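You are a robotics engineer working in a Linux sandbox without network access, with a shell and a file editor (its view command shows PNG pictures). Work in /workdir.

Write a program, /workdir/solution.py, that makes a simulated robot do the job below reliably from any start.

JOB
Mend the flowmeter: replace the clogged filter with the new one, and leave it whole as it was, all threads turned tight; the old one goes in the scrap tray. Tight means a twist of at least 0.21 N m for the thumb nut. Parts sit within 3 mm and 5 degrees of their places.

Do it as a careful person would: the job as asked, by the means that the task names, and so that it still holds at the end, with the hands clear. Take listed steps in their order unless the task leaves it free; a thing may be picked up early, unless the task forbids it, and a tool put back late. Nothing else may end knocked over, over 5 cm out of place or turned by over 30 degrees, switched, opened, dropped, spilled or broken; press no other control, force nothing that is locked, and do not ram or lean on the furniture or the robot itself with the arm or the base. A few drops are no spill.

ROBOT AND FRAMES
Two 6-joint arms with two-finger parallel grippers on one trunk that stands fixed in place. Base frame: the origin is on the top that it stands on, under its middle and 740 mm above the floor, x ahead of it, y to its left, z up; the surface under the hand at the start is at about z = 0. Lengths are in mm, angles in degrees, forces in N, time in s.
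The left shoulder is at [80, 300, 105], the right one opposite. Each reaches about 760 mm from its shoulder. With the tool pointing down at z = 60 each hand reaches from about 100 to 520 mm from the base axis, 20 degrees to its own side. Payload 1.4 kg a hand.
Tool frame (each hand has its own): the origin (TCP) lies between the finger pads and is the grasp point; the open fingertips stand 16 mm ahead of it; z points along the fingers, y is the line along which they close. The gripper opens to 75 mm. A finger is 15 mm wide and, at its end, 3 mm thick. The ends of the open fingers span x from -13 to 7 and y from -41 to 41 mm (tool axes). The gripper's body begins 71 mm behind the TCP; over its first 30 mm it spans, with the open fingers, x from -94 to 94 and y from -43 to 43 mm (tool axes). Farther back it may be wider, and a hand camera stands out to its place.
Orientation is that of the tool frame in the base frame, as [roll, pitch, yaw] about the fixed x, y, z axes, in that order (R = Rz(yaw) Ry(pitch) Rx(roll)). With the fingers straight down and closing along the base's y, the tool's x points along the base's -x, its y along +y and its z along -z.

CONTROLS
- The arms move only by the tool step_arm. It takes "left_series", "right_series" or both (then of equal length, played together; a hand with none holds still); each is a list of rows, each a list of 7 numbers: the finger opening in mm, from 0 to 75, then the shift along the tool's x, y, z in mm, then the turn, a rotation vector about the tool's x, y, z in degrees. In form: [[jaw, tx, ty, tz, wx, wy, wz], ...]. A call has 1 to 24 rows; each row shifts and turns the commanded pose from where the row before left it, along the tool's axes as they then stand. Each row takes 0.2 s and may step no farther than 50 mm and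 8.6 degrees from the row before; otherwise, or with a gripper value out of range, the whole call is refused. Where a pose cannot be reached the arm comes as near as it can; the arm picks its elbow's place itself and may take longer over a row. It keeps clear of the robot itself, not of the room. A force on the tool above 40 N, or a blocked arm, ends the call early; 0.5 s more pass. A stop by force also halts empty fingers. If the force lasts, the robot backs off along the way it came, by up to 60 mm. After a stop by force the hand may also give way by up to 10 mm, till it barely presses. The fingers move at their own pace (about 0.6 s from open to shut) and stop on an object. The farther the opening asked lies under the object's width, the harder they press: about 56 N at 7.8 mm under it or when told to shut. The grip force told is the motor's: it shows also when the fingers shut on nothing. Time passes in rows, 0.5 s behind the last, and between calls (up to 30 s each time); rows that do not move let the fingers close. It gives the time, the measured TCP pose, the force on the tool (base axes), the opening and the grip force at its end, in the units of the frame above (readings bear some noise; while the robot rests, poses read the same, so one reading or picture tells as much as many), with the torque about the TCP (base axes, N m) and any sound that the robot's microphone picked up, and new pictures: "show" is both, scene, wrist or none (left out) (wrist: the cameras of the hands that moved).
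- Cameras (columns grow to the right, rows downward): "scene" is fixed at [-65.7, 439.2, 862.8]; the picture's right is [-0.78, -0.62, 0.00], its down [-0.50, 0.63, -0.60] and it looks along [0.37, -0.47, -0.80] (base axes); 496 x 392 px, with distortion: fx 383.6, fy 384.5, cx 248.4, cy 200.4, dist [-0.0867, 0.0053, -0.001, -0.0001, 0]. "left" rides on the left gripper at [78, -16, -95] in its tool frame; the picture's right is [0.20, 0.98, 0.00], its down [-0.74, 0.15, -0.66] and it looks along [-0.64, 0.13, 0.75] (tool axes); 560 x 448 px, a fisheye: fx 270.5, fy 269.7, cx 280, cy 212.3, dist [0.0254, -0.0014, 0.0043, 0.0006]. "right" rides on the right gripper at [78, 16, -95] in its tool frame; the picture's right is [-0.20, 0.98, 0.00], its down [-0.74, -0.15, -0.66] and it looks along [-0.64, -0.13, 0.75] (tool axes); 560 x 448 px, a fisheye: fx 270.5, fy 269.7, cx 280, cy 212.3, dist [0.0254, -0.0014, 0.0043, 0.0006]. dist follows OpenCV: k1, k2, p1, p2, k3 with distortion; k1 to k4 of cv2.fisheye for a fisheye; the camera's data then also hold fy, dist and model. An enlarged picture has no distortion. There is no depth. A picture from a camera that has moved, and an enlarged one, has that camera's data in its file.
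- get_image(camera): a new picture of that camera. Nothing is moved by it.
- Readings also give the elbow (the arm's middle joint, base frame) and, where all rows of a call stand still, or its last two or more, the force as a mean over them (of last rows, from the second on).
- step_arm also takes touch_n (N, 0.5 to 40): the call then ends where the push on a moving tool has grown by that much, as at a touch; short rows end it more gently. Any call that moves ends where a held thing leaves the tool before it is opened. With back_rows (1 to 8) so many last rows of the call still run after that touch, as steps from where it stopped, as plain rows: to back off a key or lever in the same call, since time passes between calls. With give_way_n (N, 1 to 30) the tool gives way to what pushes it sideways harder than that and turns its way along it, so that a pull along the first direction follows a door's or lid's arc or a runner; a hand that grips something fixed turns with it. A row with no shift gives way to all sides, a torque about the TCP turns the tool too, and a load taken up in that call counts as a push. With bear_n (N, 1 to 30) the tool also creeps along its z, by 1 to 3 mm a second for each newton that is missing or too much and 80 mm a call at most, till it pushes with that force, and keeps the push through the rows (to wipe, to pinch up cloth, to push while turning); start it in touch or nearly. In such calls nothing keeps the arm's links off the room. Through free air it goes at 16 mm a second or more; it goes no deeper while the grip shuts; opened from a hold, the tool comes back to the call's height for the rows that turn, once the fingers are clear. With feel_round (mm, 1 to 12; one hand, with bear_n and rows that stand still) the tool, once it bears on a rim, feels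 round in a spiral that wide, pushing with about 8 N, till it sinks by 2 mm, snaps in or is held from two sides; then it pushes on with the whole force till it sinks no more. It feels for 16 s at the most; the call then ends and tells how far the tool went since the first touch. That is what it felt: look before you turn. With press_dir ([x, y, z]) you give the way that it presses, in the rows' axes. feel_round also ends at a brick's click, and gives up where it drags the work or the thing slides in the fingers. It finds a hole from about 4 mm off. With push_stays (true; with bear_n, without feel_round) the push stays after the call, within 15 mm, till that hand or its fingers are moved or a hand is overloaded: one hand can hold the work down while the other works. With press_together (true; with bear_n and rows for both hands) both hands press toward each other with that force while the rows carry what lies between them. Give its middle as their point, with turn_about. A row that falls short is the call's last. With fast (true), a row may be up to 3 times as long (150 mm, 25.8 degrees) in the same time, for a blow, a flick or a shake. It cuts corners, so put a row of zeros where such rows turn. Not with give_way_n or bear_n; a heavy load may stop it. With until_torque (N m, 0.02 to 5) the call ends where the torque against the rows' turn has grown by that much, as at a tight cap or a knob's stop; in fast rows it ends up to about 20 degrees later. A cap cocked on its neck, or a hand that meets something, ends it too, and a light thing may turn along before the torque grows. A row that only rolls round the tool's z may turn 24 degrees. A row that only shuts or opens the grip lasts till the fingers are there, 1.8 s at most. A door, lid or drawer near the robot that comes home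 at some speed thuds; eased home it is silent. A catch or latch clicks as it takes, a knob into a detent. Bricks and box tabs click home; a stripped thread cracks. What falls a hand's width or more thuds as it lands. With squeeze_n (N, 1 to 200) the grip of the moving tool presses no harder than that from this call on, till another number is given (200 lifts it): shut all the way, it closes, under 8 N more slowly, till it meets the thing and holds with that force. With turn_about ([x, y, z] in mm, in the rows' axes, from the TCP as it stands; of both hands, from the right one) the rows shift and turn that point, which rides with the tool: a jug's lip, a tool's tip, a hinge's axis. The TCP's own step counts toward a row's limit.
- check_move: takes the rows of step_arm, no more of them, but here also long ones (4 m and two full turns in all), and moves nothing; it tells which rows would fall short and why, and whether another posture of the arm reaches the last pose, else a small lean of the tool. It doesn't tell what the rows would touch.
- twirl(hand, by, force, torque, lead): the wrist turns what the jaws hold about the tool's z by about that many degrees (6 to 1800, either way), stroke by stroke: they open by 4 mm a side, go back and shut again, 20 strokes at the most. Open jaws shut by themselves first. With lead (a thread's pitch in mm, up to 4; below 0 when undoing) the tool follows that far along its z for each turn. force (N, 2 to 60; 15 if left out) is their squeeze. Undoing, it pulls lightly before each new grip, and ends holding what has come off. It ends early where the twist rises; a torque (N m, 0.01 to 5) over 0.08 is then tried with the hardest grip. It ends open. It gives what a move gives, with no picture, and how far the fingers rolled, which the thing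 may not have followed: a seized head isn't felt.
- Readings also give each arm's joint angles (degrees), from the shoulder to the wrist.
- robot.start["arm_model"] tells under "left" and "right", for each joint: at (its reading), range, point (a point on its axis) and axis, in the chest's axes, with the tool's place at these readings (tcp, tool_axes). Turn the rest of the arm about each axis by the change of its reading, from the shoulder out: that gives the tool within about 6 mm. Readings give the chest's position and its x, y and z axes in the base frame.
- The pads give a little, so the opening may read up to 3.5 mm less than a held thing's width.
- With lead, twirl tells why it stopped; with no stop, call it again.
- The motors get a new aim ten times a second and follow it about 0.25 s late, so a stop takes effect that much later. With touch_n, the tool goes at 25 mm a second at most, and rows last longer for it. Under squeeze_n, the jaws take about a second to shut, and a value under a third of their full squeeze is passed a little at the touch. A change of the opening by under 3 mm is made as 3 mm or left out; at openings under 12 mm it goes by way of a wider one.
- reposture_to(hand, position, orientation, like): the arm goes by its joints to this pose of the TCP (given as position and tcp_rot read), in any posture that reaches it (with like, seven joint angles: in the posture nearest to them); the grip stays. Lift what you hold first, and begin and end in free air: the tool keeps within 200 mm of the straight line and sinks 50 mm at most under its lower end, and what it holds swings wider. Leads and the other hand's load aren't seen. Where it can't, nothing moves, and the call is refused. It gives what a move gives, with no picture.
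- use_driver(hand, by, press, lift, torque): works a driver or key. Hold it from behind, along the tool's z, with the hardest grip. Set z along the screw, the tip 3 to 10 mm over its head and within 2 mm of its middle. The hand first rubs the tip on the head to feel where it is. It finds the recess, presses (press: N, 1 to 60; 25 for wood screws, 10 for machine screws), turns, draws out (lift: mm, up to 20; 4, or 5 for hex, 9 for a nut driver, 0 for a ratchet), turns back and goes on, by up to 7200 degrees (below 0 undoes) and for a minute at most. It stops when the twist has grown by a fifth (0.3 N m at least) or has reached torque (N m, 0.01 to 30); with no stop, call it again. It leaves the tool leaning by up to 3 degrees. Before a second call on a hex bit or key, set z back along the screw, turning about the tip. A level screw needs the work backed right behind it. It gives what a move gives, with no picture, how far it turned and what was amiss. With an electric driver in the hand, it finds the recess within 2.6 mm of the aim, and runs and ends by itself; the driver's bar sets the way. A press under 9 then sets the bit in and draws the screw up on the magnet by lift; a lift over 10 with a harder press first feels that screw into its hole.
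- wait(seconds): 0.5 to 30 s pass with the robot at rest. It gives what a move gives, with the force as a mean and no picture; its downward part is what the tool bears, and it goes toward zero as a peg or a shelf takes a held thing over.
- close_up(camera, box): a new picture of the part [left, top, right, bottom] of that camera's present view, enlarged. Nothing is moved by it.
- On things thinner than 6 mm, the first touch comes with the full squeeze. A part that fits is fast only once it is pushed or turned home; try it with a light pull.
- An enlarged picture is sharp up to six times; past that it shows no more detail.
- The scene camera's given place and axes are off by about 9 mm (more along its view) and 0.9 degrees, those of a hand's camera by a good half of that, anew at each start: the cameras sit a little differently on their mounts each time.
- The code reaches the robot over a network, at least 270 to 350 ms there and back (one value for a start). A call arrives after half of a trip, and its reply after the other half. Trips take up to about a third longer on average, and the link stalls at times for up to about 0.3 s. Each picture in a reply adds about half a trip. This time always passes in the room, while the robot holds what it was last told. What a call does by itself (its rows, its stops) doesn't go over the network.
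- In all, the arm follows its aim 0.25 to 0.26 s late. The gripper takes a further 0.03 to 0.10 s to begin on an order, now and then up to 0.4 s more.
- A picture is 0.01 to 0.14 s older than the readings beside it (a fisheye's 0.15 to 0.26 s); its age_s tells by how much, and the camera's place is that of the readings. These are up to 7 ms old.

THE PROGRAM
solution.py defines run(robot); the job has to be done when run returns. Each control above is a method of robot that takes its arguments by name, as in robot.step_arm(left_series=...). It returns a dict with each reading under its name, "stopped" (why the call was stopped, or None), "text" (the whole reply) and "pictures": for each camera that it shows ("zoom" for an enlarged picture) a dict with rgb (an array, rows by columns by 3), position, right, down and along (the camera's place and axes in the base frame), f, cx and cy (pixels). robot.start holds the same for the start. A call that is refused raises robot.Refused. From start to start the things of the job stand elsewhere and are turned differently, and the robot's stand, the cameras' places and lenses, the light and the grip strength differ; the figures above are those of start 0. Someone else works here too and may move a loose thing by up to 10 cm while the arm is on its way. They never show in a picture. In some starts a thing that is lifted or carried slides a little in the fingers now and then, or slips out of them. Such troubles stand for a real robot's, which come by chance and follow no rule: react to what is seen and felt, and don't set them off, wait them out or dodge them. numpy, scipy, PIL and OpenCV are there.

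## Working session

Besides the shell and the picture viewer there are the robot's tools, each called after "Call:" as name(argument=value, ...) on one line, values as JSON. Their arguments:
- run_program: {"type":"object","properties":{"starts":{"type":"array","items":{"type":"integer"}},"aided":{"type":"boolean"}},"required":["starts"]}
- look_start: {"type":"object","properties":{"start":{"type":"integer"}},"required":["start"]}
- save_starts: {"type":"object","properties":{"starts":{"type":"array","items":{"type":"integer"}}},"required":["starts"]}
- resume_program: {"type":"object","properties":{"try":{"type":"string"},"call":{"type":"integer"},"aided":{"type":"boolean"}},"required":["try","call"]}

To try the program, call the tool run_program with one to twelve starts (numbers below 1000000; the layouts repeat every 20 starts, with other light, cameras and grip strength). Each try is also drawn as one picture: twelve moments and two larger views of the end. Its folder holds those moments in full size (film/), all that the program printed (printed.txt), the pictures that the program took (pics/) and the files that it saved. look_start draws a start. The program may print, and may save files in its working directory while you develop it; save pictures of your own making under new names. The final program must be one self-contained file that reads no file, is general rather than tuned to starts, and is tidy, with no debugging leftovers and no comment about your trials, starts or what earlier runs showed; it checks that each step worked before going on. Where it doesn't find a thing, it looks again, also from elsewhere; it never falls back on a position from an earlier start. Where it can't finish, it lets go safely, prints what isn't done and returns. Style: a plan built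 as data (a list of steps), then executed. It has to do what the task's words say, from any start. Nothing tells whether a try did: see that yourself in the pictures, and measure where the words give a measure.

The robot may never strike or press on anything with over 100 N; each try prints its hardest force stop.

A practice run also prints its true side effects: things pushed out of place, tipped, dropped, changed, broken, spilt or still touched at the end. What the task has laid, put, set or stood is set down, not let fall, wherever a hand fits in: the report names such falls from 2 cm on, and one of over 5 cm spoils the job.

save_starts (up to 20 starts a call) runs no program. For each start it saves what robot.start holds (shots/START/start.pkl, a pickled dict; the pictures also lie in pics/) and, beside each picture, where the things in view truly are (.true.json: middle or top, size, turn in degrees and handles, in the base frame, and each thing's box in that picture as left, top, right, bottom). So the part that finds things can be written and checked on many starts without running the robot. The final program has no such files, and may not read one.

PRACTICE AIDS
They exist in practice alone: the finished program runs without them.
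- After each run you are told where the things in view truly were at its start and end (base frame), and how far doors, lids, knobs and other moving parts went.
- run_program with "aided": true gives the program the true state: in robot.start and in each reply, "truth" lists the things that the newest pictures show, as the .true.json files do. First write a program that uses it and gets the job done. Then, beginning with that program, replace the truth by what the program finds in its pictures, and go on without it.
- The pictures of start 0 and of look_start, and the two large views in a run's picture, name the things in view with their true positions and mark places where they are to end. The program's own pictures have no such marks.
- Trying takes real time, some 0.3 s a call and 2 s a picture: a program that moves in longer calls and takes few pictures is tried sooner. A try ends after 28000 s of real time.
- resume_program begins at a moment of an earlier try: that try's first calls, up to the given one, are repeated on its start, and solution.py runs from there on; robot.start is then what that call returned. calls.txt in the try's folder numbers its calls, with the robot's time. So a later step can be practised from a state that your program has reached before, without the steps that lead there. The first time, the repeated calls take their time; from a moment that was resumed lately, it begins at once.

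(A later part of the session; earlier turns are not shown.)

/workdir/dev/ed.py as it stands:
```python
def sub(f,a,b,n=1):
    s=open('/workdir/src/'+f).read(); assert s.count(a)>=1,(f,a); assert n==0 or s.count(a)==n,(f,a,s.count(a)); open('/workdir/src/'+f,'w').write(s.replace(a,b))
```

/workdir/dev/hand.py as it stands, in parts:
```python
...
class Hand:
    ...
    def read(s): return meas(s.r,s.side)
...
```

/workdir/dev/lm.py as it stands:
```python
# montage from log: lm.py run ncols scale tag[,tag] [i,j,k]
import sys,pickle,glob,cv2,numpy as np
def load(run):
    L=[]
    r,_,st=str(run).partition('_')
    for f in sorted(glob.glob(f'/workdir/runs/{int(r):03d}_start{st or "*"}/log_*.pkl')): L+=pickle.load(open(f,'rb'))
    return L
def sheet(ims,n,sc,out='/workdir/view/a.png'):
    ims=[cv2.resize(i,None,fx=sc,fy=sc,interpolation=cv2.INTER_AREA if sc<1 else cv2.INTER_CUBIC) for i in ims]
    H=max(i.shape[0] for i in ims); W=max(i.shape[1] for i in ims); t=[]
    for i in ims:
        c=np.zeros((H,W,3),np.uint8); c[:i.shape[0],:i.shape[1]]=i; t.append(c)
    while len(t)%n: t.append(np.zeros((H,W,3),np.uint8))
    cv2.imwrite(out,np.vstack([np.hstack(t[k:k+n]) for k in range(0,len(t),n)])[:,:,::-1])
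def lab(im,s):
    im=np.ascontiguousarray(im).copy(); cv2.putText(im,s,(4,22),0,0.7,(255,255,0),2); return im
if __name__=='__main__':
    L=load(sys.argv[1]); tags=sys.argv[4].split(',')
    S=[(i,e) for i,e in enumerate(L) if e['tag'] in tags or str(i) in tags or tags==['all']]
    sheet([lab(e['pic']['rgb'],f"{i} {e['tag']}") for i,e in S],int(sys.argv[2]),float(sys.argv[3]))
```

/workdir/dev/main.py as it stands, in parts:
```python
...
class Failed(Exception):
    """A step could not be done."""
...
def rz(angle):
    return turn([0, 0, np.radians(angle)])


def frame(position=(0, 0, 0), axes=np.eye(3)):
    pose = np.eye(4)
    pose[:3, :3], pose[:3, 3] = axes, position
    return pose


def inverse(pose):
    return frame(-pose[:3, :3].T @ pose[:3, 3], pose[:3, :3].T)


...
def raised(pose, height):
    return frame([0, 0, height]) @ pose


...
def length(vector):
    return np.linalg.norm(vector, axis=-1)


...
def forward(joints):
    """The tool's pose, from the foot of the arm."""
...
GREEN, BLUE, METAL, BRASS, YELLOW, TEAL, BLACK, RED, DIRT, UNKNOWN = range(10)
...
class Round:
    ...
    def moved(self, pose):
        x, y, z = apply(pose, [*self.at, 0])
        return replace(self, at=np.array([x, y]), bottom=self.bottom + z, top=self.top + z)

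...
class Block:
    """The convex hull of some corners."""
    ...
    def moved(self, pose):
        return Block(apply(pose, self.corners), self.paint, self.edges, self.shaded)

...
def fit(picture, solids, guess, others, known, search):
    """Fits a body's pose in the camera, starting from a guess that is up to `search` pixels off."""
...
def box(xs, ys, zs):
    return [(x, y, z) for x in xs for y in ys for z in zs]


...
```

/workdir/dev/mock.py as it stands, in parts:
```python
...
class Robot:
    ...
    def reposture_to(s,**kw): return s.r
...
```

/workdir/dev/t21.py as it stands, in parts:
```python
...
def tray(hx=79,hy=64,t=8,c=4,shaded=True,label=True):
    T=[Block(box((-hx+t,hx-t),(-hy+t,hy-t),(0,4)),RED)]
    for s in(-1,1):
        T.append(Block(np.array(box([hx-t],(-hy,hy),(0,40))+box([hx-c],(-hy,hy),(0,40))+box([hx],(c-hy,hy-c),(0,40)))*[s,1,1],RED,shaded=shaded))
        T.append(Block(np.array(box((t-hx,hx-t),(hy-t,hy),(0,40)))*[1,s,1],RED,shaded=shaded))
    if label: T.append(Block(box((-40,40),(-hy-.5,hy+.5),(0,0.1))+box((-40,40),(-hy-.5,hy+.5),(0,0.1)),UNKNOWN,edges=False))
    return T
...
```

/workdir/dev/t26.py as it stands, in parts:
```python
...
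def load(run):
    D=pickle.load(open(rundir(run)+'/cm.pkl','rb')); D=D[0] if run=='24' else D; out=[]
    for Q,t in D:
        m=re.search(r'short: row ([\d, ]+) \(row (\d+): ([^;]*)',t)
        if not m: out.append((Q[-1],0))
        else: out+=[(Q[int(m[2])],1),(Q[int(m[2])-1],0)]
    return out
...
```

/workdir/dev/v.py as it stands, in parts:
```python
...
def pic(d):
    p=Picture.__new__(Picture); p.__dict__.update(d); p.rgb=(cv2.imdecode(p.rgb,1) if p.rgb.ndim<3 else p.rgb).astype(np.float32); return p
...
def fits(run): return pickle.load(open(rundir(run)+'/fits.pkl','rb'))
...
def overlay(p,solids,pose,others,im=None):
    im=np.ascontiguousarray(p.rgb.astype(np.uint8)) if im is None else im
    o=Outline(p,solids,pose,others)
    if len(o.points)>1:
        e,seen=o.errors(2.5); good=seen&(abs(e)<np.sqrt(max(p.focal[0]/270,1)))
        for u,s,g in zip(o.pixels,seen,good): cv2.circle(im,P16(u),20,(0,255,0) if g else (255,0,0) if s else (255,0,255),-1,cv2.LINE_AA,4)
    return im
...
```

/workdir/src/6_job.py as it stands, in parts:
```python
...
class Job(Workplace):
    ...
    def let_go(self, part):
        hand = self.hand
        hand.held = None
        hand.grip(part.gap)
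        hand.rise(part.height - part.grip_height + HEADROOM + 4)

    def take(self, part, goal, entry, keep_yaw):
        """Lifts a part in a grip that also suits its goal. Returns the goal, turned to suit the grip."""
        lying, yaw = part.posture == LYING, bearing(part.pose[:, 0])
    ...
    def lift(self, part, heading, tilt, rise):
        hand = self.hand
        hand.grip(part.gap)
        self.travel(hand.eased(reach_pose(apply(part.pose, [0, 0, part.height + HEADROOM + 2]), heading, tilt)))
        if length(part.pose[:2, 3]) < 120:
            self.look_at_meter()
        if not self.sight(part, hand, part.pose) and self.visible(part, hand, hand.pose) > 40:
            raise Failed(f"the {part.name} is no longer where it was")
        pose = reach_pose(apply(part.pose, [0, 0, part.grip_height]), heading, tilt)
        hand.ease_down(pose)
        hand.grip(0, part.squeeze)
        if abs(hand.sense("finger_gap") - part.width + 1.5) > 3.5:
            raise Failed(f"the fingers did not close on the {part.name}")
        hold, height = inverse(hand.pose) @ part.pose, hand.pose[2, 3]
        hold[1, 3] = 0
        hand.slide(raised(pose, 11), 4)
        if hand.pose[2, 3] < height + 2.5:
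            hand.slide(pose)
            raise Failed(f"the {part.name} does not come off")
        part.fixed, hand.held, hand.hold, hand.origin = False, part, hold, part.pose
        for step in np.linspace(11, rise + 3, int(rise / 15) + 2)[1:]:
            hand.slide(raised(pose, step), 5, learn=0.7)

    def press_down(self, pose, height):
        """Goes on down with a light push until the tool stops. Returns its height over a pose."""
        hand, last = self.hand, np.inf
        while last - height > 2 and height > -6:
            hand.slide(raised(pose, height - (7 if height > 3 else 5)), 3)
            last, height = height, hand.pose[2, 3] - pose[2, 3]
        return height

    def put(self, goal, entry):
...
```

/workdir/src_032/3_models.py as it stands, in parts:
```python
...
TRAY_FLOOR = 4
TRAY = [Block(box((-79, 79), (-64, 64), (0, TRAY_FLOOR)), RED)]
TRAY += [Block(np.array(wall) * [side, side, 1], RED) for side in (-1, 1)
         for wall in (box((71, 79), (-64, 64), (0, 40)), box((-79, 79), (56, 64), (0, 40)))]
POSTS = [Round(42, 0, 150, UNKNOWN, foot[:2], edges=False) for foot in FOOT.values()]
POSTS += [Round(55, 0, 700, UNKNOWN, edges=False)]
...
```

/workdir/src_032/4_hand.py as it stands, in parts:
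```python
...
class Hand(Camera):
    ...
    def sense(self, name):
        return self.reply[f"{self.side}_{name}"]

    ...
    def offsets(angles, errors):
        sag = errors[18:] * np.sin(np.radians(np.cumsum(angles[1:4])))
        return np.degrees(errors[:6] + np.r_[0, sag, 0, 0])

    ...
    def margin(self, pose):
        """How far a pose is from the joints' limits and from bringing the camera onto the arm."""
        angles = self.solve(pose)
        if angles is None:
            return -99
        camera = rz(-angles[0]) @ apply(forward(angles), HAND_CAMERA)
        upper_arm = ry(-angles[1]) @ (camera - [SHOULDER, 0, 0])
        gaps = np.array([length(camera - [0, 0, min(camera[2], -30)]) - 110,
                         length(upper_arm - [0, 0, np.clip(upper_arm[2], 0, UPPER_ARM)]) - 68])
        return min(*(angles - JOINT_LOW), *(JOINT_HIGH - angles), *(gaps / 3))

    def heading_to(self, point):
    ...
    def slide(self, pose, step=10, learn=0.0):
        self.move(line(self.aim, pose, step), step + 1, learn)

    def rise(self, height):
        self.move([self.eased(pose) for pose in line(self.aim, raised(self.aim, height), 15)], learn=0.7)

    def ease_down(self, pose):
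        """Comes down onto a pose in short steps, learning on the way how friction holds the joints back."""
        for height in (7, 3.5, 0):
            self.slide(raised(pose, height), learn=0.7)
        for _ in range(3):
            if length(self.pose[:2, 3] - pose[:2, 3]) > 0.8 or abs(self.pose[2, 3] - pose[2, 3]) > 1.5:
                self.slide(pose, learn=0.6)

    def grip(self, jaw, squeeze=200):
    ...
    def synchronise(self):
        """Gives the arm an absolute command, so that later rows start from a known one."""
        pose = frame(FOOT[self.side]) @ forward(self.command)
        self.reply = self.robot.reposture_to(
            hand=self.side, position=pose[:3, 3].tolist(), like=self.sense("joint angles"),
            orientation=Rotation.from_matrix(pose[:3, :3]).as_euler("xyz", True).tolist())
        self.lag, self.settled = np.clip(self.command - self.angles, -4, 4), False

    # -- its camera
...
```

```bash
cd /workdir; show(){ n=$(grep -n "$2" $1 | head -1 | cut -d: -f1); sed -n "$((n-$3)),$((n+$4))p" $1 | grep -v "allows\|use$" | cut -c1-175; echo ------; }; f=runs/033_start47/trace.txt; show $f "does not go down" 38 16
```

```text
1063.3   best right [ 30.  124.6  46. ]
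1072.1   grip (60,) 60.2 0.0
1074.0   travel right [-187.3  244.5   45.9] off [-3.9 -1.5  2.2] lag [ 0.3  1.5 -1.8  0.4  0.1  0. ]
1075.6   sight new filter right True #182 share 0.91 n 231 P0 [-187.6  244.6    1.7] 0.0 err[-0.6  1.6  1.3] yaw -73.0 tilt 0
1083.6   ease_down [-187.6  244.6   12.2] off [0.  0.6 0.1]
1085.3   grip (0, 20) 47.0 20.2
1086.7   slide [-187.6  244.6   23.2] off [ 1.  -0.3 -5.8] F [-0.6, -1.8, -1.0]
1087.9   slide [-187.6  244.6   25.2] off [-0.1  0.2 -4.1] F [0.4, 0.8, -1.0]
1087.9  put
1089.4   check_hold True #186 share 0.68 n 169 [-185.9  244.2   14. ] lean 0.6 yaw -0.3 hold [ 5.3 -0.1 21.6] err[1.1 2.3 0.6] yaw -73.0 tilt 0
1097.7   travel right [ 0.2  0.3 79.7] off [3.3 2.6 6.5] lag [ 0.1  0.8 -0.8 -0.6  0.1  0.2]
1099.2   look_at_meter True #187 share 0.97 n 146 [-0.4  1.2  0.2 -0.1 -0.   0. ]
1099.2   check_hold True #188 share 0.74 n 179 [ 2.7  3.8 80.2] lean 1.4 yaw -78.5 hold [ 5.  -0.1 21. ] err[ 0.4 -0.4 -0.2] yaw 209.0 tilt 1
1104.1   ease_down [ 0.3  0.5 66.1] off [ 0.2 -0.   0.3]
1105.7   slide [ 0.3  0.5 59.1] off [ 0.9 -0.2  1. ] F [0.1, 0.0, 0.1]
1107.3   slide [ 0.3  0.5 53.1] off [0.8 0.5 5.9] F [-0.5, -0.8, 6.0]
1109.8   slide [ 0.3  0.5 85.1] off [ 2.9 -0.8 -1.6] F [0.2, 0.7, -1.4]
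1111.4   look_at_meter True #189 share 0.96 n 150 [-0.1  0.5  0.3 -0.   0.  -0. ]
1111.4   check_hold True #190 share 0.73 n 177 [ 2.7 -0.4 77.2] lean 0.1 yaw -78.6 hold [ 5.  -0.1 21.1] err[ 0.7 -0.3 -0.2] yaw 208.0 tilt 0
1117.6   ease_down [ 0.3  0.5 66.1] off [ 0.3 -0.2  0.7]
1119.2   slide [ 0.3  0.5 59.1] off [-1.1  0.5  1.2] F [-0.2, -1.2, -0.3]
1120.6   slide [ 0.3  0.5 53.3] off [-0.5  1.   5.7] F [-0.7, -0.9, 4.1]
1123.2   slide [ 0.3  0.5 85.1] off [ 2.5 -0.  -1.3] F [-1.9, -1.6, -2.4]
1124.7   look_at_meter True #191 share 0.97 n 150 [-0.3 -0.4 -0.3  0.  -0.1 -0. ]
1124.7   check_hold True #192 share 0.72 n 175 [ 2.9 -0.2 78.1] lean 0.1 yaw -78.8 hold [ 4.9 -0.1 21.1] err[-0.1 -0.2 -0.3] yaw 208.0 tilt 0
1133.2   ease_down [ 1.2 -0.2 66.1] off [0.2 0.4 0.7]
1134.8   slide [ 1.2 -0.2 59.1] off [-0.   0.4  2.7] F [0.2, -0.8, 2.0]
1136.0   slide [ 1.2 -0.2 54.8] off [-0.4  1.9  6.3] F [1.4, 1.8, 3.7]
1138.6   slide [ 1.2 -0.2 85.1] off [ 3.6  0.5 -0.5] F [-1.1, 0.4, -1.3]
1140.1   look_at_meter True #193 share 0.97 n 148 [-0.2  0.2 -0.1  0.   0.  -0. ]
1140.1   check_hold True #194 share 0.77 n 185 [ 4.4 -0.  78.7] lean 0.1 yaw -77.2 hold [ 5.  -0.1 21. ] err[ 0.4 -0.   0.3] yaw 210.0 tilt 0
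1147.3   ease_down [-0.6  1.1 66.1] off [-0.6  0.5 -0.5]
1148.8   slide [-0.6  1.1 59.1] off [-0.3  1.1  2.9] F [-3.2, -2.1, -0.5]
1150.1   slide [-0.6  1.1 55. ] off [0.3 1.2 5.2] F [0.3, 0.9, 0.4]
1152.5   slide [-0.6  1.1 85.1] off [3.3 0.6 0.7] F [2.7, 1.7, -0.7]
1152.5   EXC put Failed('the new filter does not go down to its place')
1152.5  recover
1152.5   put
1154.0    check_hold True #195 share 0.72 n 173 [ 2.9  0.9 79.5] lean 0.2 yaw -80.4 hold [ 5.  -0.1 21. ] err[-0.1 -0.1  0.1] yaw 207.0 tilt 0
1161.1    travel right [-188.   245.    24.7] off [-1.2 -1.5  2.9] lag [ 0.4  1.  -1.3 -0.2  0.2  0.3]
1162.5    check_hold True #196 share 0.77 n 183 [-188.9  243.1   21.3] lean 2.5 yaw 0.1 hold [ 5.1 -0.  20.9] err[-1.9  1.5  0.9] yaw -73.0 tilt 2
1169.1    ease_down [-188.   245.2   11.7] off [ 0.3  0.7 -0.6]
1170.6    slide [-188.   245.2    4.7] off [0.6 1.4 3. ] F [0.6, 1.8, 2.0]
1171.7    slide [-188.   245.2    2.7] off [1.  1.3 4.6] F [-0.4, 0.4, 1.5]
1172.8    slide [-188.   245.2    6.3] off [0.3 1.3 1.3] F [-0.6, -0.8, -0.6]
1172.8    let_go new filter
1174.2     grip (60,) 59.8 0.0
1175.6  lies_at thumb nut 1
1177.2   sight thumb nut 1 right False #197 share 0.00 n 0 P0
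1177.2   locate thumb nut 1
1177.2    best right [40]
------
```

```bash
cd /workdir; cat > dev/t35.py <<'EOF'
import re,glob,sys,numpy as np
for d in sorted(glob.glob(f'runs/{int(sys.argv[1]):03d}_*')):
    L=open(d+'/trace.txt').read().split('\n'); out=[]; E=[]; T=[]; big={}
    for l in L:
        m=re.search(r'travel (\w+) \[(.*?)\] off \[(.*?)\] lag \[(.*?)\]',l)
        if m:
            lag=np.array(m[4].split(),float); b=abs(lag).max()>1.9
            if b and not big.get(m[1]): out.append('%s %s@[%s] lag[%s]'%(l.split()[0],m[1][0],re.sub(' +',' ',m[2]),re.sub(' +',' ',m[4])))
            if b: big[m[1]]=True
            elif abs(lag).max()<1: big[m[1]]=False
        m=re.search(r'ease_down \[(.*?)\] off \[(.*?)\]',l)
        if m: o=np.array(m[2].split(),float); E.append((np.hypot(*o[:2]),abs(o[2])))
        m=re.search(r'sight scrap tray (left|right) True.*share (\S+).*err\[(.*?)\]',l)
        if m: T.append(m[2]+':'+re.sub(' +',' ',m[3]))
    E=np.array(E); print(d[5:],'ease worst',E.max(0).round(1),'n>1.5:',(E[:,0]>1.5).sum(),'of',len(E),'tray',T); [print('    ',o) for o in out[:4]]
EOF
python3 dev/t35.py 33 | cut -c1-230
```

```text
033_start40 ease worst [0.9 3.9] n>1.5: 0 of 37 tray ['0.84: 2.7 0.6 -2.1', '0.92: 3.5 1.4 -0.6', '0.64: 5.3 -2.3 4.9']
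     745.9 l@[-153.6 452.9 170.9] lag[ 0.3 -0.8 2. -1.3 -0.1 -0. ]
     1348.7 r@[ -1.5 -0.4 164.8] lag[-0.3 -1.5 0.6 -2.2 0.3 -0.1]
033_start41 ease worst [0.8 1.5] n>1.5: 0 of 30 tray ['0.11: 4.8 -2.2 1.5', '0.65: 2.1 -0.3 -1.8', '0.62: 1.5 -1.9 -2. ', '0.65: 1.4 -2. -0.6']
033_start42 ease worst [1.2 1.7] n>1.5: 0 of 30 tray ['0.32:-13.6 -24.4 -0.1', '0.58:-2.6 2.7 2.4', '0.47:-1.4 -0.3 6. ', '0.67: 1.1 -1.1 3.4', '0.67:-0. -1.1 4.2', '0.70:-0.2 -1.5 3.2']
     1389.0 l@[-67.7 -0.1 101.1] lag[-0.1 -0.7 1.3 -2. 0.2 -0. ]
033_start43 ease worst [1.5 1.7] n>1.5: 0 of 31 tray ['0.91: 4.2 -4.1 -2.3', '0.82: 3.8 -4.2 -2.8', '0.85: 2.5 -5.6 -0.4']
     387.9 l@[-34. 58.9 115.8] lag[ 0.1 0.1 0.9 -2. -0.3 -0.3]
     1303.4 l@[-68.9 -0. 101.7] lag[-0.2 -0.5 1.2 -2.1 0.4 -0.2]
033_start44 ease worst [1.5 2.4] n>1.5: 0 of 30 tray ['0.85:2. 3.3 2.2', '0.92:-1.3 -3.8 2.5', '0.88:-1.6 -4.3 2.7']
     1089.8 l@[ -0.5 0.4 167.6] lag[ 0.2 0.6 -2.1 0.6 -0.4 -0. ]
033_start45 ease worst [1.1 1.3] n>1.5: 0 of 30 tray ['0.23: 2.5 -2. 1.8', '0.61: 1. -4.6 -1.9', '0.65: 0.4 -4.1 -1.8', '0.63: 1.8 -4. -1.4']
     886.2 l@[ -91.6 -254.1 119.6] lag[-0.2 0.8 -2.4 1.4 -0.2 -0.3]
033_start46 ease worst [0.9 1.3] n>1.5: 0 of 30 tray ['0.75:-0.7 -1. 2.2', '0.65: 9.7 -4.9 4.1', '0.63: 8.6 -4.7 3.7', '0.63: 7.5 -4.4 3.4']
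     1045.4 l@[ -0.1 0. 168.9] lag[-0.3 0.5 -2.2 1. 0.2 -0.2]
     1271.1 l@[-68.8 -0.2 101.8] lag[-0. 0.1 0.9 -2. -0.1 -0.2]
033_start47 ease worst [1.1 3.8] n>1.5: 0 of 37 tray ['0.45: 1.7 1.9 -2.5', '0.70: 1.3 1.7 -2.5', '0.49: 1.6 1.8 -2.6', '0.58: 0.5 2.8 -2.2', '0.75: 1.3 2.6 -2.3']
     1212.8 r@[-188.4 246.3 46.2] lag[ 0.3 1.6 -2.1 0.4 0.3 0.3]
033_start48 ease worst [1.  2.3] n>1.5: 0 of 30 tray ['0.79: 5.3 -4.3 -0.2', '0.68: 5.5 -5.2 -3.3', '0.76: 5.7 -4.6 -3.2']
     1164.5 l@[ 68. 0. 108.3] lag[ 0.2 -1.7 2.1 -0.6 -0.3 0.2]
033_start49 ease worst [10.   8.7] n>1.5: 2 of 34 tray ['0.25: 4.9 -4.6 -6.3', '0.86: 3.9 -7.4 -5.3', '0.61: 0.7 -7.4 -8.8', '0.63: 1.1 -4. -9.1', '0.75:-0.8 -6.6 -7.9']
     641.8 r@[ 15.9 -57.9 165. ] lag[-0.1 -0.1 -0.1 2.1 -0.1 -0.1]
     1627.1 r@[-34. 58.9 108.3] lag[-0.1 -0.1 -0.5 2.2 -0.1 -0.1]
033_start50 ease worst [0.8 2.2] n>1.5: 0 of 30 tray ['0.82:8.1 0.4 3.7', '0.69: 0.8 -1.1 -0.2', '0.76: 1.7 -1.1 0. ', '0.76: 2.9 -0.9 -0. ']
     915.0 l@[ 6.3 -311. 63.1] lag[ 0.1 -1.5 2. -1.1 0.2 0.1]
033_start51 ease worst [0.8 1.4] n>1.5: 0 of 30 tray ['0.19: 4.4 -20. -4.9', '0.59:12. -8.7 0.4', '0.67: 3.7 -6.7 -2.3', '0.50:-0.6 -3.6 -0.6', '0.49: -0.3 -19. -9.8', '0.23:-0.9 -3.4 0.9', '0.63:-0.2 -2.1 -0.3', '0.62:-0.3 -4.2 -
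```

```bash
cd /workdir; head -8 runs/033_start49/trace.txt | cut -c1-200; awk '/MARK \(7/{f=1} f' runs/033_start49/trace.txt | head -16 | cut -c1-170; sed -n 1,10p runs/033_start49/calls.txt | cut -c1-250
```

```text
   0.0  == MARK (0, 'raise the hands') call 0 rt 0
   2.8  synchronise [-0.1 -0.5  0.1  0.  -0.1 -0. ]
   7.1  travel left [175.  499.2 175. ] off [-1.1 -0.1 -1. ] lag [-0.2 -0.2 -0.3  0.3 -0.1 -0.1]
   9.9  synchronise [ 0.  -0.2  0.3  0.5  0.   0.1]
  14.2  travel right [ 175.  -499.2  175. ] off [-0.5  1.6 -2.2] lag [-0.1 -0.2  0.   0.6  0.   0.2]
  14.2  == MARK (1, 'find the flowmeter') call 8 rt 8
  15.8  travel right [ 175.  -499.2  175. ] off [-0.6  1.5 -2. ] lag [-0.1 -0.1 -0.3  0.6  0.   0.2]
  15.8  spot_meter scene True #3 share 0.71 n 308
 605.3  == MARK (7, 'take off thumb nut 3') call 289 rt 562
 605.3  locate thumb nut 3
 605.3   use
 605.3   best left [40]
 610.7   travel left [-34.  -58.9 107.8] off [ 1.2 -1.7 -4.4] lag [ 0.  -0.3  0.8 -0.6  0.1  0. ]
 612.1   look_at_meter True #70 share 0.84 n 239 [-0.4  0.6  0.4  0.   0.   0. ]
 612.1   sight thumb nut 3 left True #71 share 0.88 n 153 P0 [-34.1 -58.8  62.3] 0.0 err[-0.1  0.2  0.2] yaw 0.0 tilt 0
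 612.1  take_stance thumb nut 3
 612.1   use
 625.0    travel left [-196.5  493.1  176.2] off [ 0.6  0.3 -2. ] lag [ 0.1 -0.1  0.3 -0.2  0.2  0.2]
 626.1    grip (75,) 75.0 0.0
 627.7    travel right [-213.6 -513.7  175. ] off [-1.   1.8  0.9] lag [-0.   0.1 -0.4  0.3  0.   0.1]
 627.7    calibrate_mount True #74 share 0.98 n 162
 635.6    travel right [-50.5 -48.5 175. ] off [7.  6.1 3.9] lag [-0.   0.4 -0.4  1.5 -0.  -0.1]
 637.1    look_at_meter True #76 share 0.94 n 177 [-19.1 -17.6  14.2   2.2   5.7  -1.3]
 641.8    travel right [ 15.9 -57.9 165. ] off [ 5.1  6.1 -3.2] lag [-0.1 -0.1 -0.1  2.1 -0.1 -0.1]
1 1.8 s step_arm
2 2.8 s reposture_to
3 3.2 s check_move
4 7.1 s step_arm
5 8.8 s step_arm
6 9.9 s reposture_to
7 10.3 s check_move
8 14.2 s step_arm
9 14.6 s check_move
10 15.8 s step_arm
```

```bash
cd /workdir; grep "sight scrap tray" runs/033_start51/trace.txt runs/033_start49/trace.txt runs/033_start46/trace.txt | cut -c9-140; cat dev/v.py | head -40
```

```text
_start51/trace.txt: 101.8   sight scrap tray left True #25 share 0.19 n 23 P0 [ -84.6 -300.    -4.9] 55.2 err[  4.4 -20.   -4.9] yaw
_start51/trace.txt: 824.6   sight scrap tray left False #88 share 0.30 n 78 P0
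_start51/trace.txt: 824.6    sight scrap tray left True #101 share 0.59 n 137 P0 [ -77.  -288.7    0.4] -35.9 err[12.  -8.7  0.4] ya
_start51/trace.txt: 835.1   sight scrap tray left False #102 share 0.42 n 88 P0
_start51/trace.txt: 835.1    sight scrap tray left True #115 share 0.67 n 139 P0 [ -85.3 -286.7   -2.3] 54.2 err[ 3.7 -6.7 -2.3] yaw
_start51/trace.txt: 845.7   sight scrap tray left False #116 share 0.43 n 111 P0
_start51/trace.txt: 845.7    sight scrap tray left True #129 share 0.50 n 115 P0 [ -89.6 -283.6   -0.6] 54.2 err[-0.6 -3.6 -0.6] yaw
_start51/trace.txt: 867.8    sight scrap tray left True #142 share 0.49 n 69 P0 [ -89.3 -299.    -9.8] 55.3 err[ -0.3 -19.   -9.8] y
_start51/trace.txt: 877.0   sight scrap tray left False #143 share 0.43 n 105 P0
_start51/trace.txt: 877.0    sight scrap tray left True #156 share 0.23 n 55 P0 [ -89.9 -283.4    0.9] 54.1 err[-0.9 -3.4  0.9] yaw 
_start51/trace.txt: 886.7   sight scrap tray left True #157 share 0.63 n 158 P0 [ -89.2 -282.1   -0.3] 54.5 err[-0.2 -2.1 -0.3] yaw 
_start51/trace.txt: 927.1   sight scrap tray left True #166 share 0.62 n 144 P0 [ -89.3 -284.2   -1.1] 54.2 err[-0.3 -4.2 -1.1] yaw 
_start51/trace.txt: 948.8   sight scrap tray left True #169 share 0.58 n 149 P0 [ -87.8 -283.8   -0.4] 54.3 err[ 1.2 -3.8 -0.4] yaw 
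_start49/trace.txt:  63.4   sight scrap tray scene False #25 share 0.10 n 28 P0
_start49/trace.txt:  75.3   sight scrap tray left True #38 share 0.25 n 8 P0 [  -8.1 -228.6   -6.3] -97.2 err[ 4.9 -4.6 -6.3] yaw -7
_start49/trace.txt:1005.5   sight scrap tray right True #123 share 0.86 n 192 P0 [  -9.1 -231.4   -5.3] -97.3 err[ 3.9 -7.4 -5.3] ya
_start49/trace.txt:1045.6   sight scrap tray right True #134 share 0.61 n 134 P0 [ -12.3 -231.4   -8.8] -97.3 err[ 0.7 -7.4 -8.8] ya
_start49/trace.txt:1070.0   sight scrap tray right True #137 share 0.63 n 155 P0 [ -11.9 -228.    -9.1] -97.0 err[ 1.1 -4.  -9.1] ya
_start49/trace.txt:1084.7   sight scrap tray right True #139 share 0.75 n 169 P0 [ -13.8 -230.6   -7.9] -97.1 err[-0.8 -6.6 -7.9] ya
_start46/trace.txt:  60.7   sight scrap tray scene True #25 share 0.20 n 54 P0 [ -55.1 -297.6   -2. ] 67.1 err[ 3.9  1.4 -2. ] yaw -
_start46/trace.txt: 749.6   sight scrap tray left True #92 share 0.75 n 156 P0 [ -59.7 -300.     2.2] 66.6 err[-0.7 -1.   2.2] yaw -
_start46/trace.txt: 829.8   sight scrap tray right False #111 share 0.35 n 82 P0
_start46/trace.txt: 829.8    sight scrap tray right True #124 share 0.65 n 120 P0 [ -49.3 -303.9    4.1] 66.7 err[ 9.7 -4.9  4.1] ya
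_start46/trace.txt: 839.5   sight scrap tray right True #125 share 0.63 n 149 P0 [ -50.4 -303.7    3.7] 66.9 err[ 8.6 -4.7  3.7] yaw
_start46/trace.txt: 864.6   sight scrap tray right True #128 share 0.63 n 160 P0 [ -51.5 -303.4    3.4] 66.5 err[ 7.5 -4.4  3.4] yaw
# viewing helpers: python3 dev/v.py shots RUN ncols scale tags | fits RUN ncols scale i,j,k
import sys,pickle,glob; sys.path.insert(0,'/workdir/dev')
from main import *
from lm import sheet,lab
np.set_printoptions(precision=2,suppress=True,linewidth=200)
Block.shaded=False; Block.__getattr__=lambda s,n: s.faces[:,2]<0.9 if n=='walls' else object.__getattribute__(s,n)
def rundir(run):
    r,_,st=str(run).partition('_'); return sorted(glob.glob(f'/workdir/runs/{int(r):03d}_start{st or "*"}'))[0]
def pic(d):
    p=Picture.__new__(Picture); p.__dict__.update(d); p.rgb=(cv2.imdecode(p.rgb,1) if p.rgb.ndim<3 else p.rgb).astype(np.float32); return p
def shots(run): return [{**e,'pic':pic(e['pic'])} for e in pickle.load(open(rundir(run)+'/shots.pkl','rb'))]
def fits(run): return pickle.load(open(rundir(run)+'/fits.pkl','rb'))
def P16(u): return tuple(int(round(x*16)) for x in u)
def overlay(p,solids,pose,others,im=None):
    im=np.ascontiguousarray(p.rgb.astype(np.uint8)) if im is None else im
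    o=Outline(p,solids,pose,others)
    if len(o.points)>1:
        e,seen=o.errors(2.5); good=seen&(abs(e)<np.sqrt(max(p.focal[0]/270,1)))
        for u,s,g in zip(o.pixels,seen,good): cv2.circle(im,P16(u),20,(0,255,0) if g else (255,0,0) if s else (255,0,255),-1,cv2.LINE_AA,4)
    return im
def ring(p,view,r,z,at=(0,0),im=None,col=(255,0,0),n=48):
    im=np.ascontiguousarray(p.rgb.astype(np.uint8)) if im is None else im
    for u in p.project(apply(view,[[*(np.array(at)+polar(r,a)),z] for a in np.linspace(0,360,n,endpoint=False)])): cv2.circle(im,P16(u),12,col,-1,cv2.LINE_AA,4)
    return im
if __name__=='__main__':
    what,run,n,sc,tags=sys.argv[1:6]; tags=tags.split(',')
    if what=='shots': sheet([lab(e['pic'].rgb.astype(np.uint8),f"{i} {e['tag']}") for i,e in enumerate(shots(run)) if e['tag'] in tags or str(i) in tags or tags==['all']],int(n),float(sc))
    else: sheet([lab(overlay(pic(e['pic']),e['solids'],e['fit'].pose,e['others']),"%d %s %.2f"%(i,e['who'],e['fit'].share)) for i,e in enumerate(fits(run)) if str(i) in tags or e['who'] in tags],int(n),float(sc))
```

```bash
cd /workdir; python3 dev/v.py fits 33_51 2 0.9 102,157,166,169 && python3 -c "
from PIL import Image; print(Image.open('view/a.png').size)"
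```

```text
(1008, 1008)
```

View /workdir/view/a.png

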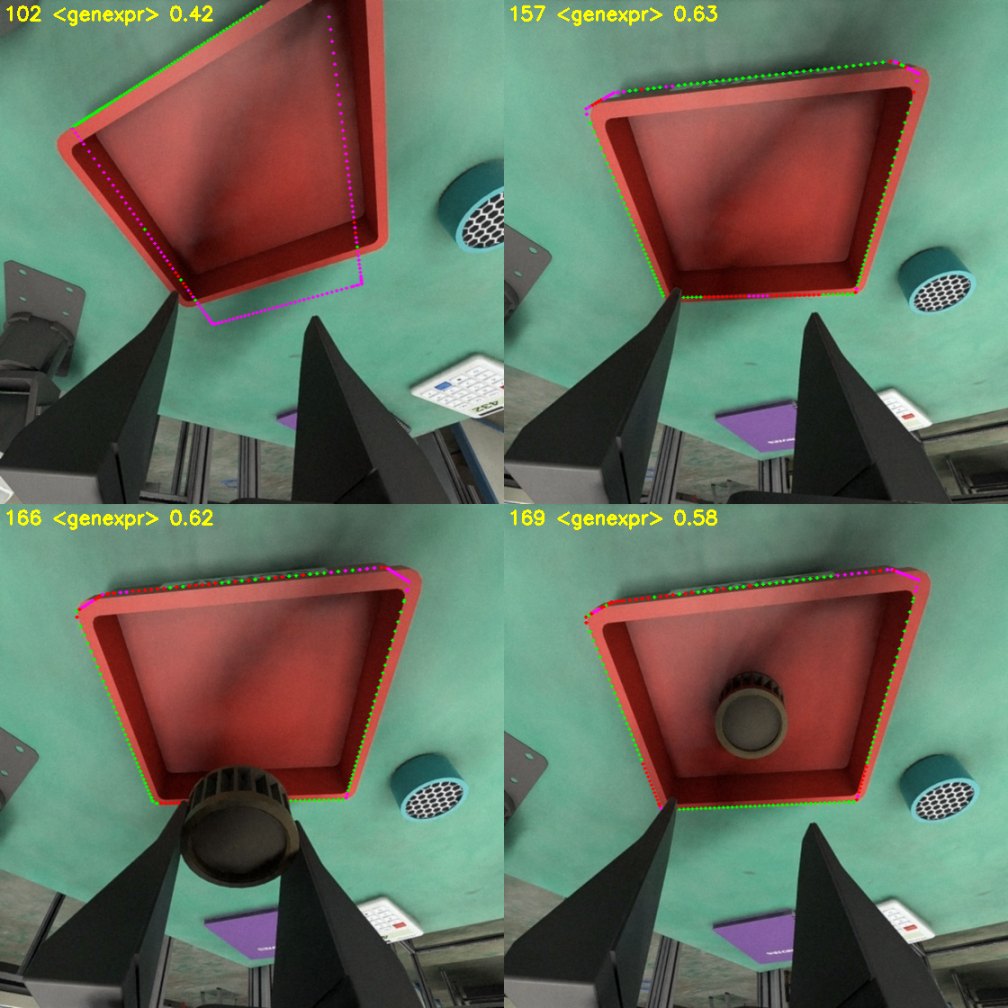

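```bash
cd /workdir; python3 - <<'EOF'
import json,glob
seen={}
for s in range(20):
    for f in glob.glob(f'shots/{s}/pics/*.true.json'):
        d=json.load(open(f)); d=d if isinstance(d,list) else d.get('things',d)
        for t in d:
            if 'scrap' in t['name']: seen.setdefault(s,{})[t['name']]=(t.get('size'),t.get('yaw'))
for s,v in seen.items(): print(s,v)
EOF
```

```text
0 {'scrap': ([142.0, 112.0], -111.0), 'scrap tray': ([158.0, 128.0, 40.0], -111.0)}
1 {'scrap': ([142.0, 112.0], -59.0), 'scrap tray': ([158.0, 128.0, 40.0], -59.0)}
2 {'scrap': ([142.0, 112.0], -78.0), 'scrap tray': ([158.0, 128.0, 40.0], -78.0)}
3 {'scrap': ([142.0, 112.0], -128.0), 'scrap tray': ([158.0, 128.0, 40.0], -128.0)}
4 {'scrap': ([142.0, 112.0], -62.0), 'scrap tray': ([158.0, 128.0, 40.0], -62.0)}
5 {'scrap': ([142.0, 112.0], -113.0), 'scrap tray': ([158.0, 128.0, 40.0], -113.0)}
6 {'scrap': ([142.0, 112.0], -113.0), 'scrap tray': ([158.0, 128.0, 40.0], -113.0)}
7 {'scrap': ([142.0, 112.0], -85.0), 'scrap tray': ([158.0, 128.0, 40.0], -85.0)}
8 {'scrap': ([142.0, 112.0], -86.0), 'scrap tray': ([158.0, 128.0, 40.0], -86.0)}
9 {'scrap': ([142.0, 112.0], -97.0), 'scrap tray': ([158.0, 128.0, 40.0], -97.0)}
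10 {'scrap': ([142.0, 112.0], -92.0), 'scrap tray': ([158.0, 128.0, 40.0], -92.0)}
11 {'scrap': ([142.0, 112.0], -126.0), 'scrap tray': ([158.0, 128.0, 40.0], -126.0)}
12 {'scrap': ([142.0, 112.0], -91.0), 'scrap tray': ([158.0, 128.0, 40.0], -91.0)}
13 {'scrap': ([142.0, 112.0], -94.0), 'scrap tray': ([158.0, 128.0, 40.0], -94.0)}
14 {'scrap': ([142.0, 112.0], -59.0), 'scrap tray': ([158.0, 128.0, 40.0], -59.0)}
15 {'scrap': ([142.0, 112.0], -63.0), 'scrap tray': ([158.0, 128.0, 40.0], -63.0)}
16 {'scrap': ([142.0, 112.0], -88.0), 'scrap tray': ([158.0, 128.0, 40.0], -88.0)}
17 {'scrap': ([142.0, 112.0], -106.0), 'scrap tray': ([158.0, 128.0, 40.0], -106.0)}
18 {'scrap': ([142.0, 112.0], -95.0), 'scrap tray': ([158.0, 128.0, 40.0], -95.0)}
19 {'scrap': ([142.0, 112.0], -106.0), 'scrap tray': ([158.0, 128.0, 40.0], -106.0)}
```

```bash
cd /workdir; cat > dev/t36.py <<'EOF'
import sys,re; sys.path.insert(0,'dev')
from v import *
C=[]
for st in range(40,52):
    F=fits(f'33_{st}')
    for l in open(f'runs/033_start{st}/trace.txt'):
        m=re.search(r'^ *\S+ {2,3}sight scrap tray (left|right) True #(\d+) .*P0 \[(.*?)\] (\S+) err\[(.*?)\]',l)
        if m and float(l.split()[0])>300:
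            e=F[int(m[2])]; p=np.array(m[3].split(),float)-np.array(m[5].split(),float)
            C.append(dict(st=st,i=int(m[2]),pic=pic(e['pic']),others=e['others'],view=e['others'][-1][1],true=frame(p,rz(float(m[4]))),known=e['known'],search=e['search']))
    del F
pickle.dump(C,open('/tmp/tray.pkl','wb')); print(len(C))
EOF
python3 dev/t36.py; cat > dev/t37.py <<'EOF'
import sys,re; sys.path.insert(0,'dev')
from v import *
C=pickle.load(open('/tmp/tray.pkl','rb'))
def model(a,b,h,taper,c=0):
    T=[Block(box((-a+taper,a-taper),(-b+taper,b-taper),(0,4)),RED)]
    for s in (-1,1):
        T.append(Block(np.array([(x-t,y*(b-t-c),z) for x in (a-8,a) for y in (-1,1) for z,t in ((0,taper),(h,0))])*[s,s,1],RED))
        T.append(Block(np.array([(x*(a-t-c),y-t,z) for y in (b-8,b) for x in (-1,1) for z,t in ((0,taper),(h,0))])*[s,s,1],RED))
    return T
if __name__=='__main__':
  for args in eval(sys.argv[1]):
    S=[];E=[]
    for e in C[::2]:
        r=fit(e['pic'],model(*args),e['view']@e['true'],e['others'],e['known'],e['search'])
        S.append(r.share); E.append((inverse(e['view'])@r.pose)[:3,3]-e['true'][:3,3])
    print(args,'share %.2f min %.2f'%(np.mean(S),min(S)),'err mean',np.mean(E,0),'sd',np.std(E,0),flush=True)
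EOF
python3 dev/t37.py '[(79,64,40,0),(81,66,40,0),(83,68,40,0),(81,66,40,4),(83,68,40,4),(83,68,40,8),(85,70,40,6),(79,64,44,0),(81,66,40,0,4),(83,68,40,4,5)]'
```

```text
37
(79, 64, 40, 0) share 0.72 min 0.46 err mean [ 0.7  -0.42  2.21] sd [1.51 1.5  2.52]
(81, 66, 40, 0) share 0.69 min 0.41 err mean [ 1.03 -1.45 -0.43] sd [1.28 1.61 1.28]
(83, 68, 40, 0) share 0.54 min 0.28 err mean [ 2.15 -1.63 -3.1 ] sd [1.75 2.52 1.53]
(81, 66, 40, 4) share 0.74 min 0.59 err mean [ 0.24 -0.89  0.24] sd [1.56 1.59 1.06]
(83, 68, 40, 4) share 0.69 min 0.41 err mean [ 1.17 -1.11 -3.12] sd [1.26 0.98 1.64]
(83, 68, 40, 8) share 0.74 min 0.45 err mean [ 0.93 -1.06 -2.99] sd [1.35 1.   1.68]
(85, 70, 40, 6) share 0.52 min 0.36 err mean [ 0.74  0.28 -2.77] sd [1.51 2.13 2.11]
(79, 64, 44, 0) share 0.67 min 0.41 err mean [ 0.66 -0.71 -0.61] sd [1.88 2.3  2.6 ]
(81, 66, 40, 0, 4) share 0.76 min 0.48 err mean [ 1.36 -1.46 -0.31] sd [1.44 1.6  1.32]
(83, 68, 40, 4, 5) share 0.75 min 0.46 err mean [ 1.1  -1.   -3.04] sd [1.16 1.03 1.67]
```

```bash
cd /workdir; python3 dev/t37.py '[(81,66,40,3,4),(81,66,40,5,4),(81,66,40,7,4),(81.5,66.5,40,5,4),(80.5,65.5,40,3,3),(81,66,40,5,6),(81,66,40,2,3),(82,66,40,5,4),(81,67,40,5,4)]'
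```

```text
(81, 66, 40, 3, 4) share 0.83 min 0.46 err mean [ 0.6  -0.79  0.28] sd [1.45 1.69 1.16]
(81, 66, 40, 5, 4) share 0.84 min 0.65 err mean [ 0.32 -0.77  0.26] sd [1.58 1.48 1.09]
(81, 66, 40, 7, 4) share 0.88 min 0.65 err mean [ 0.16 -0.84  0.35] sd [1.67 1.56 1.07]
(81.5, 66.5, 40, 5, 4) share 0.82 min 0.62 err mean [ 0.43 -1.01 -0.51] sd [1.46 1.46 1.23]
(80.5, 65.5, 40, 3, 3) share 0.82 min 0.47 err mean [ 0.27 -0.47  1.3 ] sd [1.45 1.76 1.13]
(81, 66, 40, 5, 6) share 0.81 min 0.65 err mean [ 0.34 -0.77  0.24] sd [1.57 1.48 1.08]
(81, 66, 40, 2, 3) share 0.83 min 0.47 err mean [ 0.77 -0.89  0.11] sd [1.58 1.6  1.1 ]
(82, 66, 40, 5, 4) share 0.80 min 0.65 err mean [ 0.9  -0.82 -0.99] sd [1.6  1.53 1.22]
(81, 67, 40, 5, 4) share 0.80 min 0.65 err mean [ 0.13 -0.76 -0.28] sd [1.46 0.97 1.53]
```

```bash
cd /workdir; cat >> dev/t37.py <<'EOF'
EOF
cat > dev/t38.py <<'EOF'
import sys; sys.path.insert(0,'dev'); from t37 import *
def model2(a,b,h,taper,c):
    T=[Block(box((-a+taper,a-taper),(-b+taper,b-taper),(0,4)),RED)]
    for s in (-1,1):
        T.append(Block(np.array([(x,y*w,z) for y in (-1,1) for x,w,z in ((a,b-c,h),(a-c,b,h),(a-8,b,h),(a-taper,b-taper,0),(a-taper-4,b-taper,0))])*[s,s,1],RED))
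        T.append(Block(np.array([(x*w,y,z) for x in (-1,1) for y,w,z in ((b,a-c,h),(b-8,a-c,h),(b-taper,a-taper,0),(b-taper-4,a-taper,0))])*[s,s,1],RED))
    return T
for args in eval(sys.argv[1]):
    S=[];E=[]
    for e in C[::2]:
        r=fit(e['pic'],model2(*args),e['view']@e['true'],e['others'],e['known'],e['search'])
        S.append(r.share); E.append((inverse(e['view'])@r.pose)[:3,3]-e['true'][:3,3])
    print(args,'share %.2f min %.2f'%(np.mean(S),min(S)),'err mean',np.mean(E,0),'sd',np.std(E,0),flush=True)
ims=[]
for e in C[::5]:
    M=model2(*eval(sys.argv[1])[0]); r=fit(e['pic'],M,e['view']@e['true'],e['others'],e['known'],e['search']); ims.append(lab(overlay(e['pic'],M,r.pose,e['others']),'%d %.2f'%(e['st'],r.share)))
sheet(ims[:6],3,0.75)
EOF
python3 dev/t38.py '[(81,66,40,9,5),(81,66,40,7,5),(81,66,40,12,5),(81,66,40,9,3),(81,66,40,9,7),(81,66,40,5,5)]'
```

```text
(81, 66, 40, 9, 5) share 0.90 min 0.64 err mean [ 0.2  -0.82  0.29] sd [1.66 1.53 1.09]
(81, 66, 40, 7, 5) share 0.90 min 0.64 err mean [ 0.17 -0.86  0.3 ] sd [1.66 1.53 1.08]
(81, 66, 40, 12, 5) share 0.91 min 0.64 err mean [ 0.25 -0.82  0.28] sd [1.68 1.53 1.08]
(81, 66, 40, 9, 3) share 0.87 min 0.66 err mean [ 0.18 -0.8   0.33] sd [1.67 1.55 1.08]
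(81, 66, 40, 9, 7) share 0.90 min 0.65 err mean [ 0.17 -0.79  0.36] sd [1.67 1.56 1.08]
(81, 66, 40, 5, 5) share 0.83 min 0.61 err mean [ 0.35 -0.79  0.21] sd [1.57 1.47 1.07]
```

View /workdir/view/a.png

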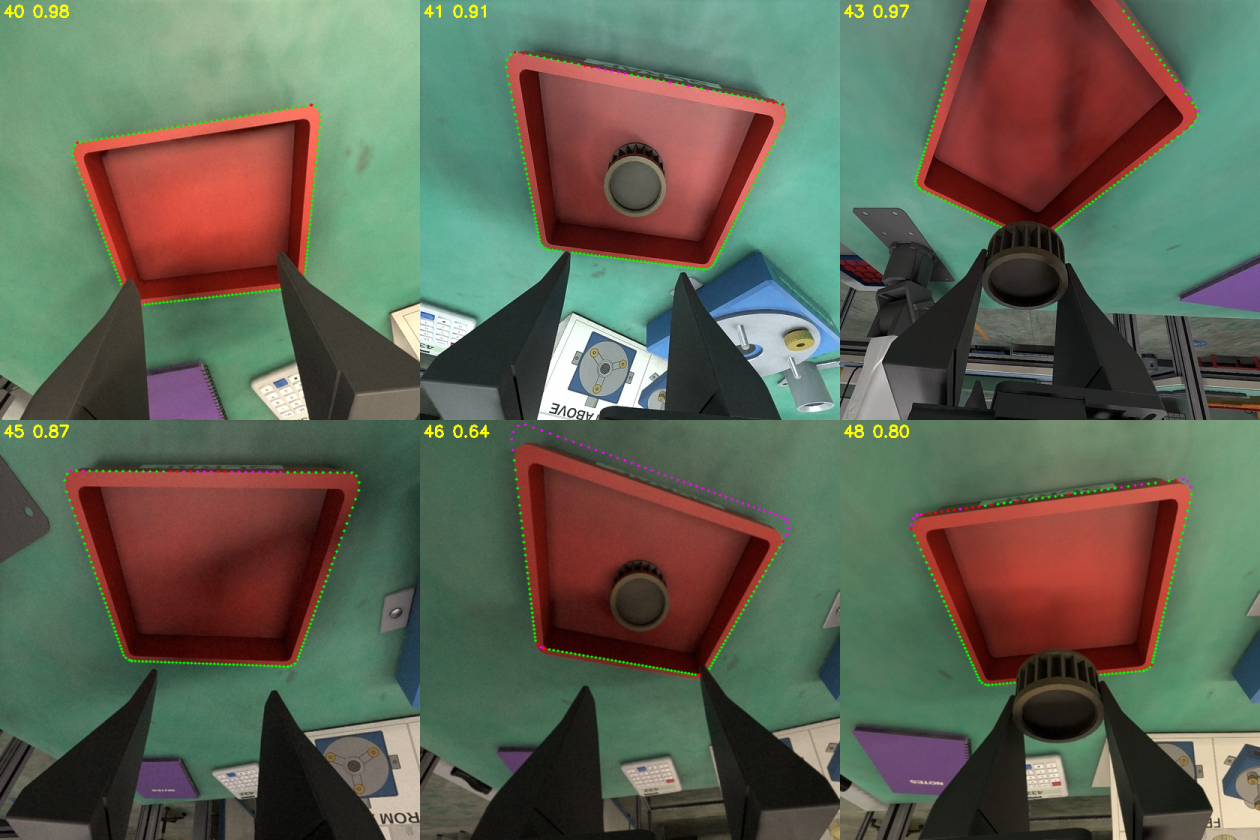

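```bash
cd /workdir; cat > /tmp/e3.py <<'EOF'
import sys; sys.path.insert(0,'/workdir/dev')
from ed import sub
sub('3_models.py','''TRAY = [Block(box((-79, 79), (-64, 64), (0, TRAY_FLOOR)), RED)]
TRAY += [Block(np.array(wall) * [side, side, 1], RED) for side in (-1, 1)
         for wall in (box((71, 79), (-64, 64), (0, 40)), box((-79, 79), (56, 64), (0, 40)))]
''','''TRAY = [Block(box((-74, 74), (-59, 59), (0, TRAY_FLOOR)), RED)]
TRAY += [Block([(out - dx, end * (along - dy), z) for end in (-1, 1)
                for dx, dy, z in ((0, 5, 40), (5, 0, 40), (9, 0, 40), (7, 7, 0), (10, 7, 0))], RED).moved(frame(axes=rz(angle)))
         for out, along, angle in ((81, 66, 0), (66, 81, 90), (81, 66, 180), (66, 81, 270))]
''')
sub('4_hand.py','''        return min(*(angles - JOINT_LOW), *(JOINT_HIGH - angles), *(gaps / 3))
''','''        true = angles + self.offsets(angles, self.errors)
        return min(*(np.minimum(angles, true + 2) - JOINT_LOW), *(JOINT_HIGH - np.maximum(angles, true - 2)), *(gaps / 3))
''')
sub('4_hand.py','''        for height in (7, 3.5, 0):
            self.slide(raised(pose, height), learn=0.7)
        for _ in range(3):
            if length(self.pose[:2, 3] - pose[:2, 3]) > 0.8 or abs(self.pose[2, 3] - pose[2, 3]) > 1.5:
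                self.slide(pose, learn=0.6)
''','''        self.home_in(self.aim, 3.5, 7)
        for height in (7, 3.5, 0):
            self.slide(raised(pose, height), learn=0.7)
        self.home_in(pose, 0.8, 1.5)
        if self.strays(pose, 3, 5):
            raise Failed(f"the {self.side} hand is held back")
''')
sub('4_hand.py','''    def ease_down(self, pose):
''','''    def strays(self, pose, sideways, upward):
        offset = self.pose[:3, 3] - pose[:3, 3]
        return length(offset[:2]) > sideways or abs(offset[2]) > upward

    def home_in(self, pose, *tolerances):
        for _ in range(3):
            if self.strays(pose, *tolerances):
                self.slide(pose, learn=0.6)

    def ease_down(self, pose):
''')
sub('4_hand.py','''        pose = frame(FOOT[self.side]) @ forward(self.command)
        self.reply = self.robot.reposture_to(
            hand=self.side, position=pose[:3, 3].tolist(), like=self.sense("joint angles"),
            orientation=Rotation.from_matrix(pose[:3, :3]).as_euler("xyz", True).tolist())
        self.lag, self.settled = np.clip(self.command - self.angles, -4, 4), False
''','''        command = self.command - self.lag
        pose = frame(FOOT[self.side]) @ forward(command)
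        self.reply = self.robot.reposture_to(
            hand=self.side, position=pose[:3, 3].tolist(), like=self.sense("joint angles"),
            orientation=Rotation.from_matrix(pose[:3, :3]).as_euler("xyz", True).tolist())
        self.command, self.lag, self.settled = command, np.clip(command - self.angles, -4, 4), False
''')
sub('6_job.py','''        hand.rise(part.height - part.grip_height + HEADROOM + 4)
''','''        hand.rise(part.height - part.grip_height + HEADROOM + 4)
        if abs(hand.lag).max() > 1.2:
            hand.synchronise()
''')
sub('6_job.py','''        if hand.pose[2, 3] < height + 2.5:
''','''        if part.over_seat and hand.pose[2, 3] < height + 2.5:
''')
sub('6_job.py','''    def press_down(self, pose, height):
        """Goes on down with a light push until the tool stops. Returns its height over a pose."""
        hand, last = self.hand, np.inf
        while last - height > 2 and height > -6:
            hand.slide(raised(pose, height - (7 if height > 3 else 5)), 3)
            last, height = height, hand.pose[2, 3] - pose[2, 3]
        return height
''','''    def press_down(self, pose, height, near):
        """Goes on down with a light push until the tool stops. Returns its height over a pose."""
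        hand = self.hand
        for push in (7, 10):
            last = np.inf if push == 7 or height > near else height
            while last - height > 2 and height > -6:
                hand.slide(raised(pose, height - (push if height > 3 else push - 2)), 3)
                last, height = height, hand.pose[2, 3] - pose[2, 3]
        return height
''')
EOF
echo
```

```text
(no output)
```

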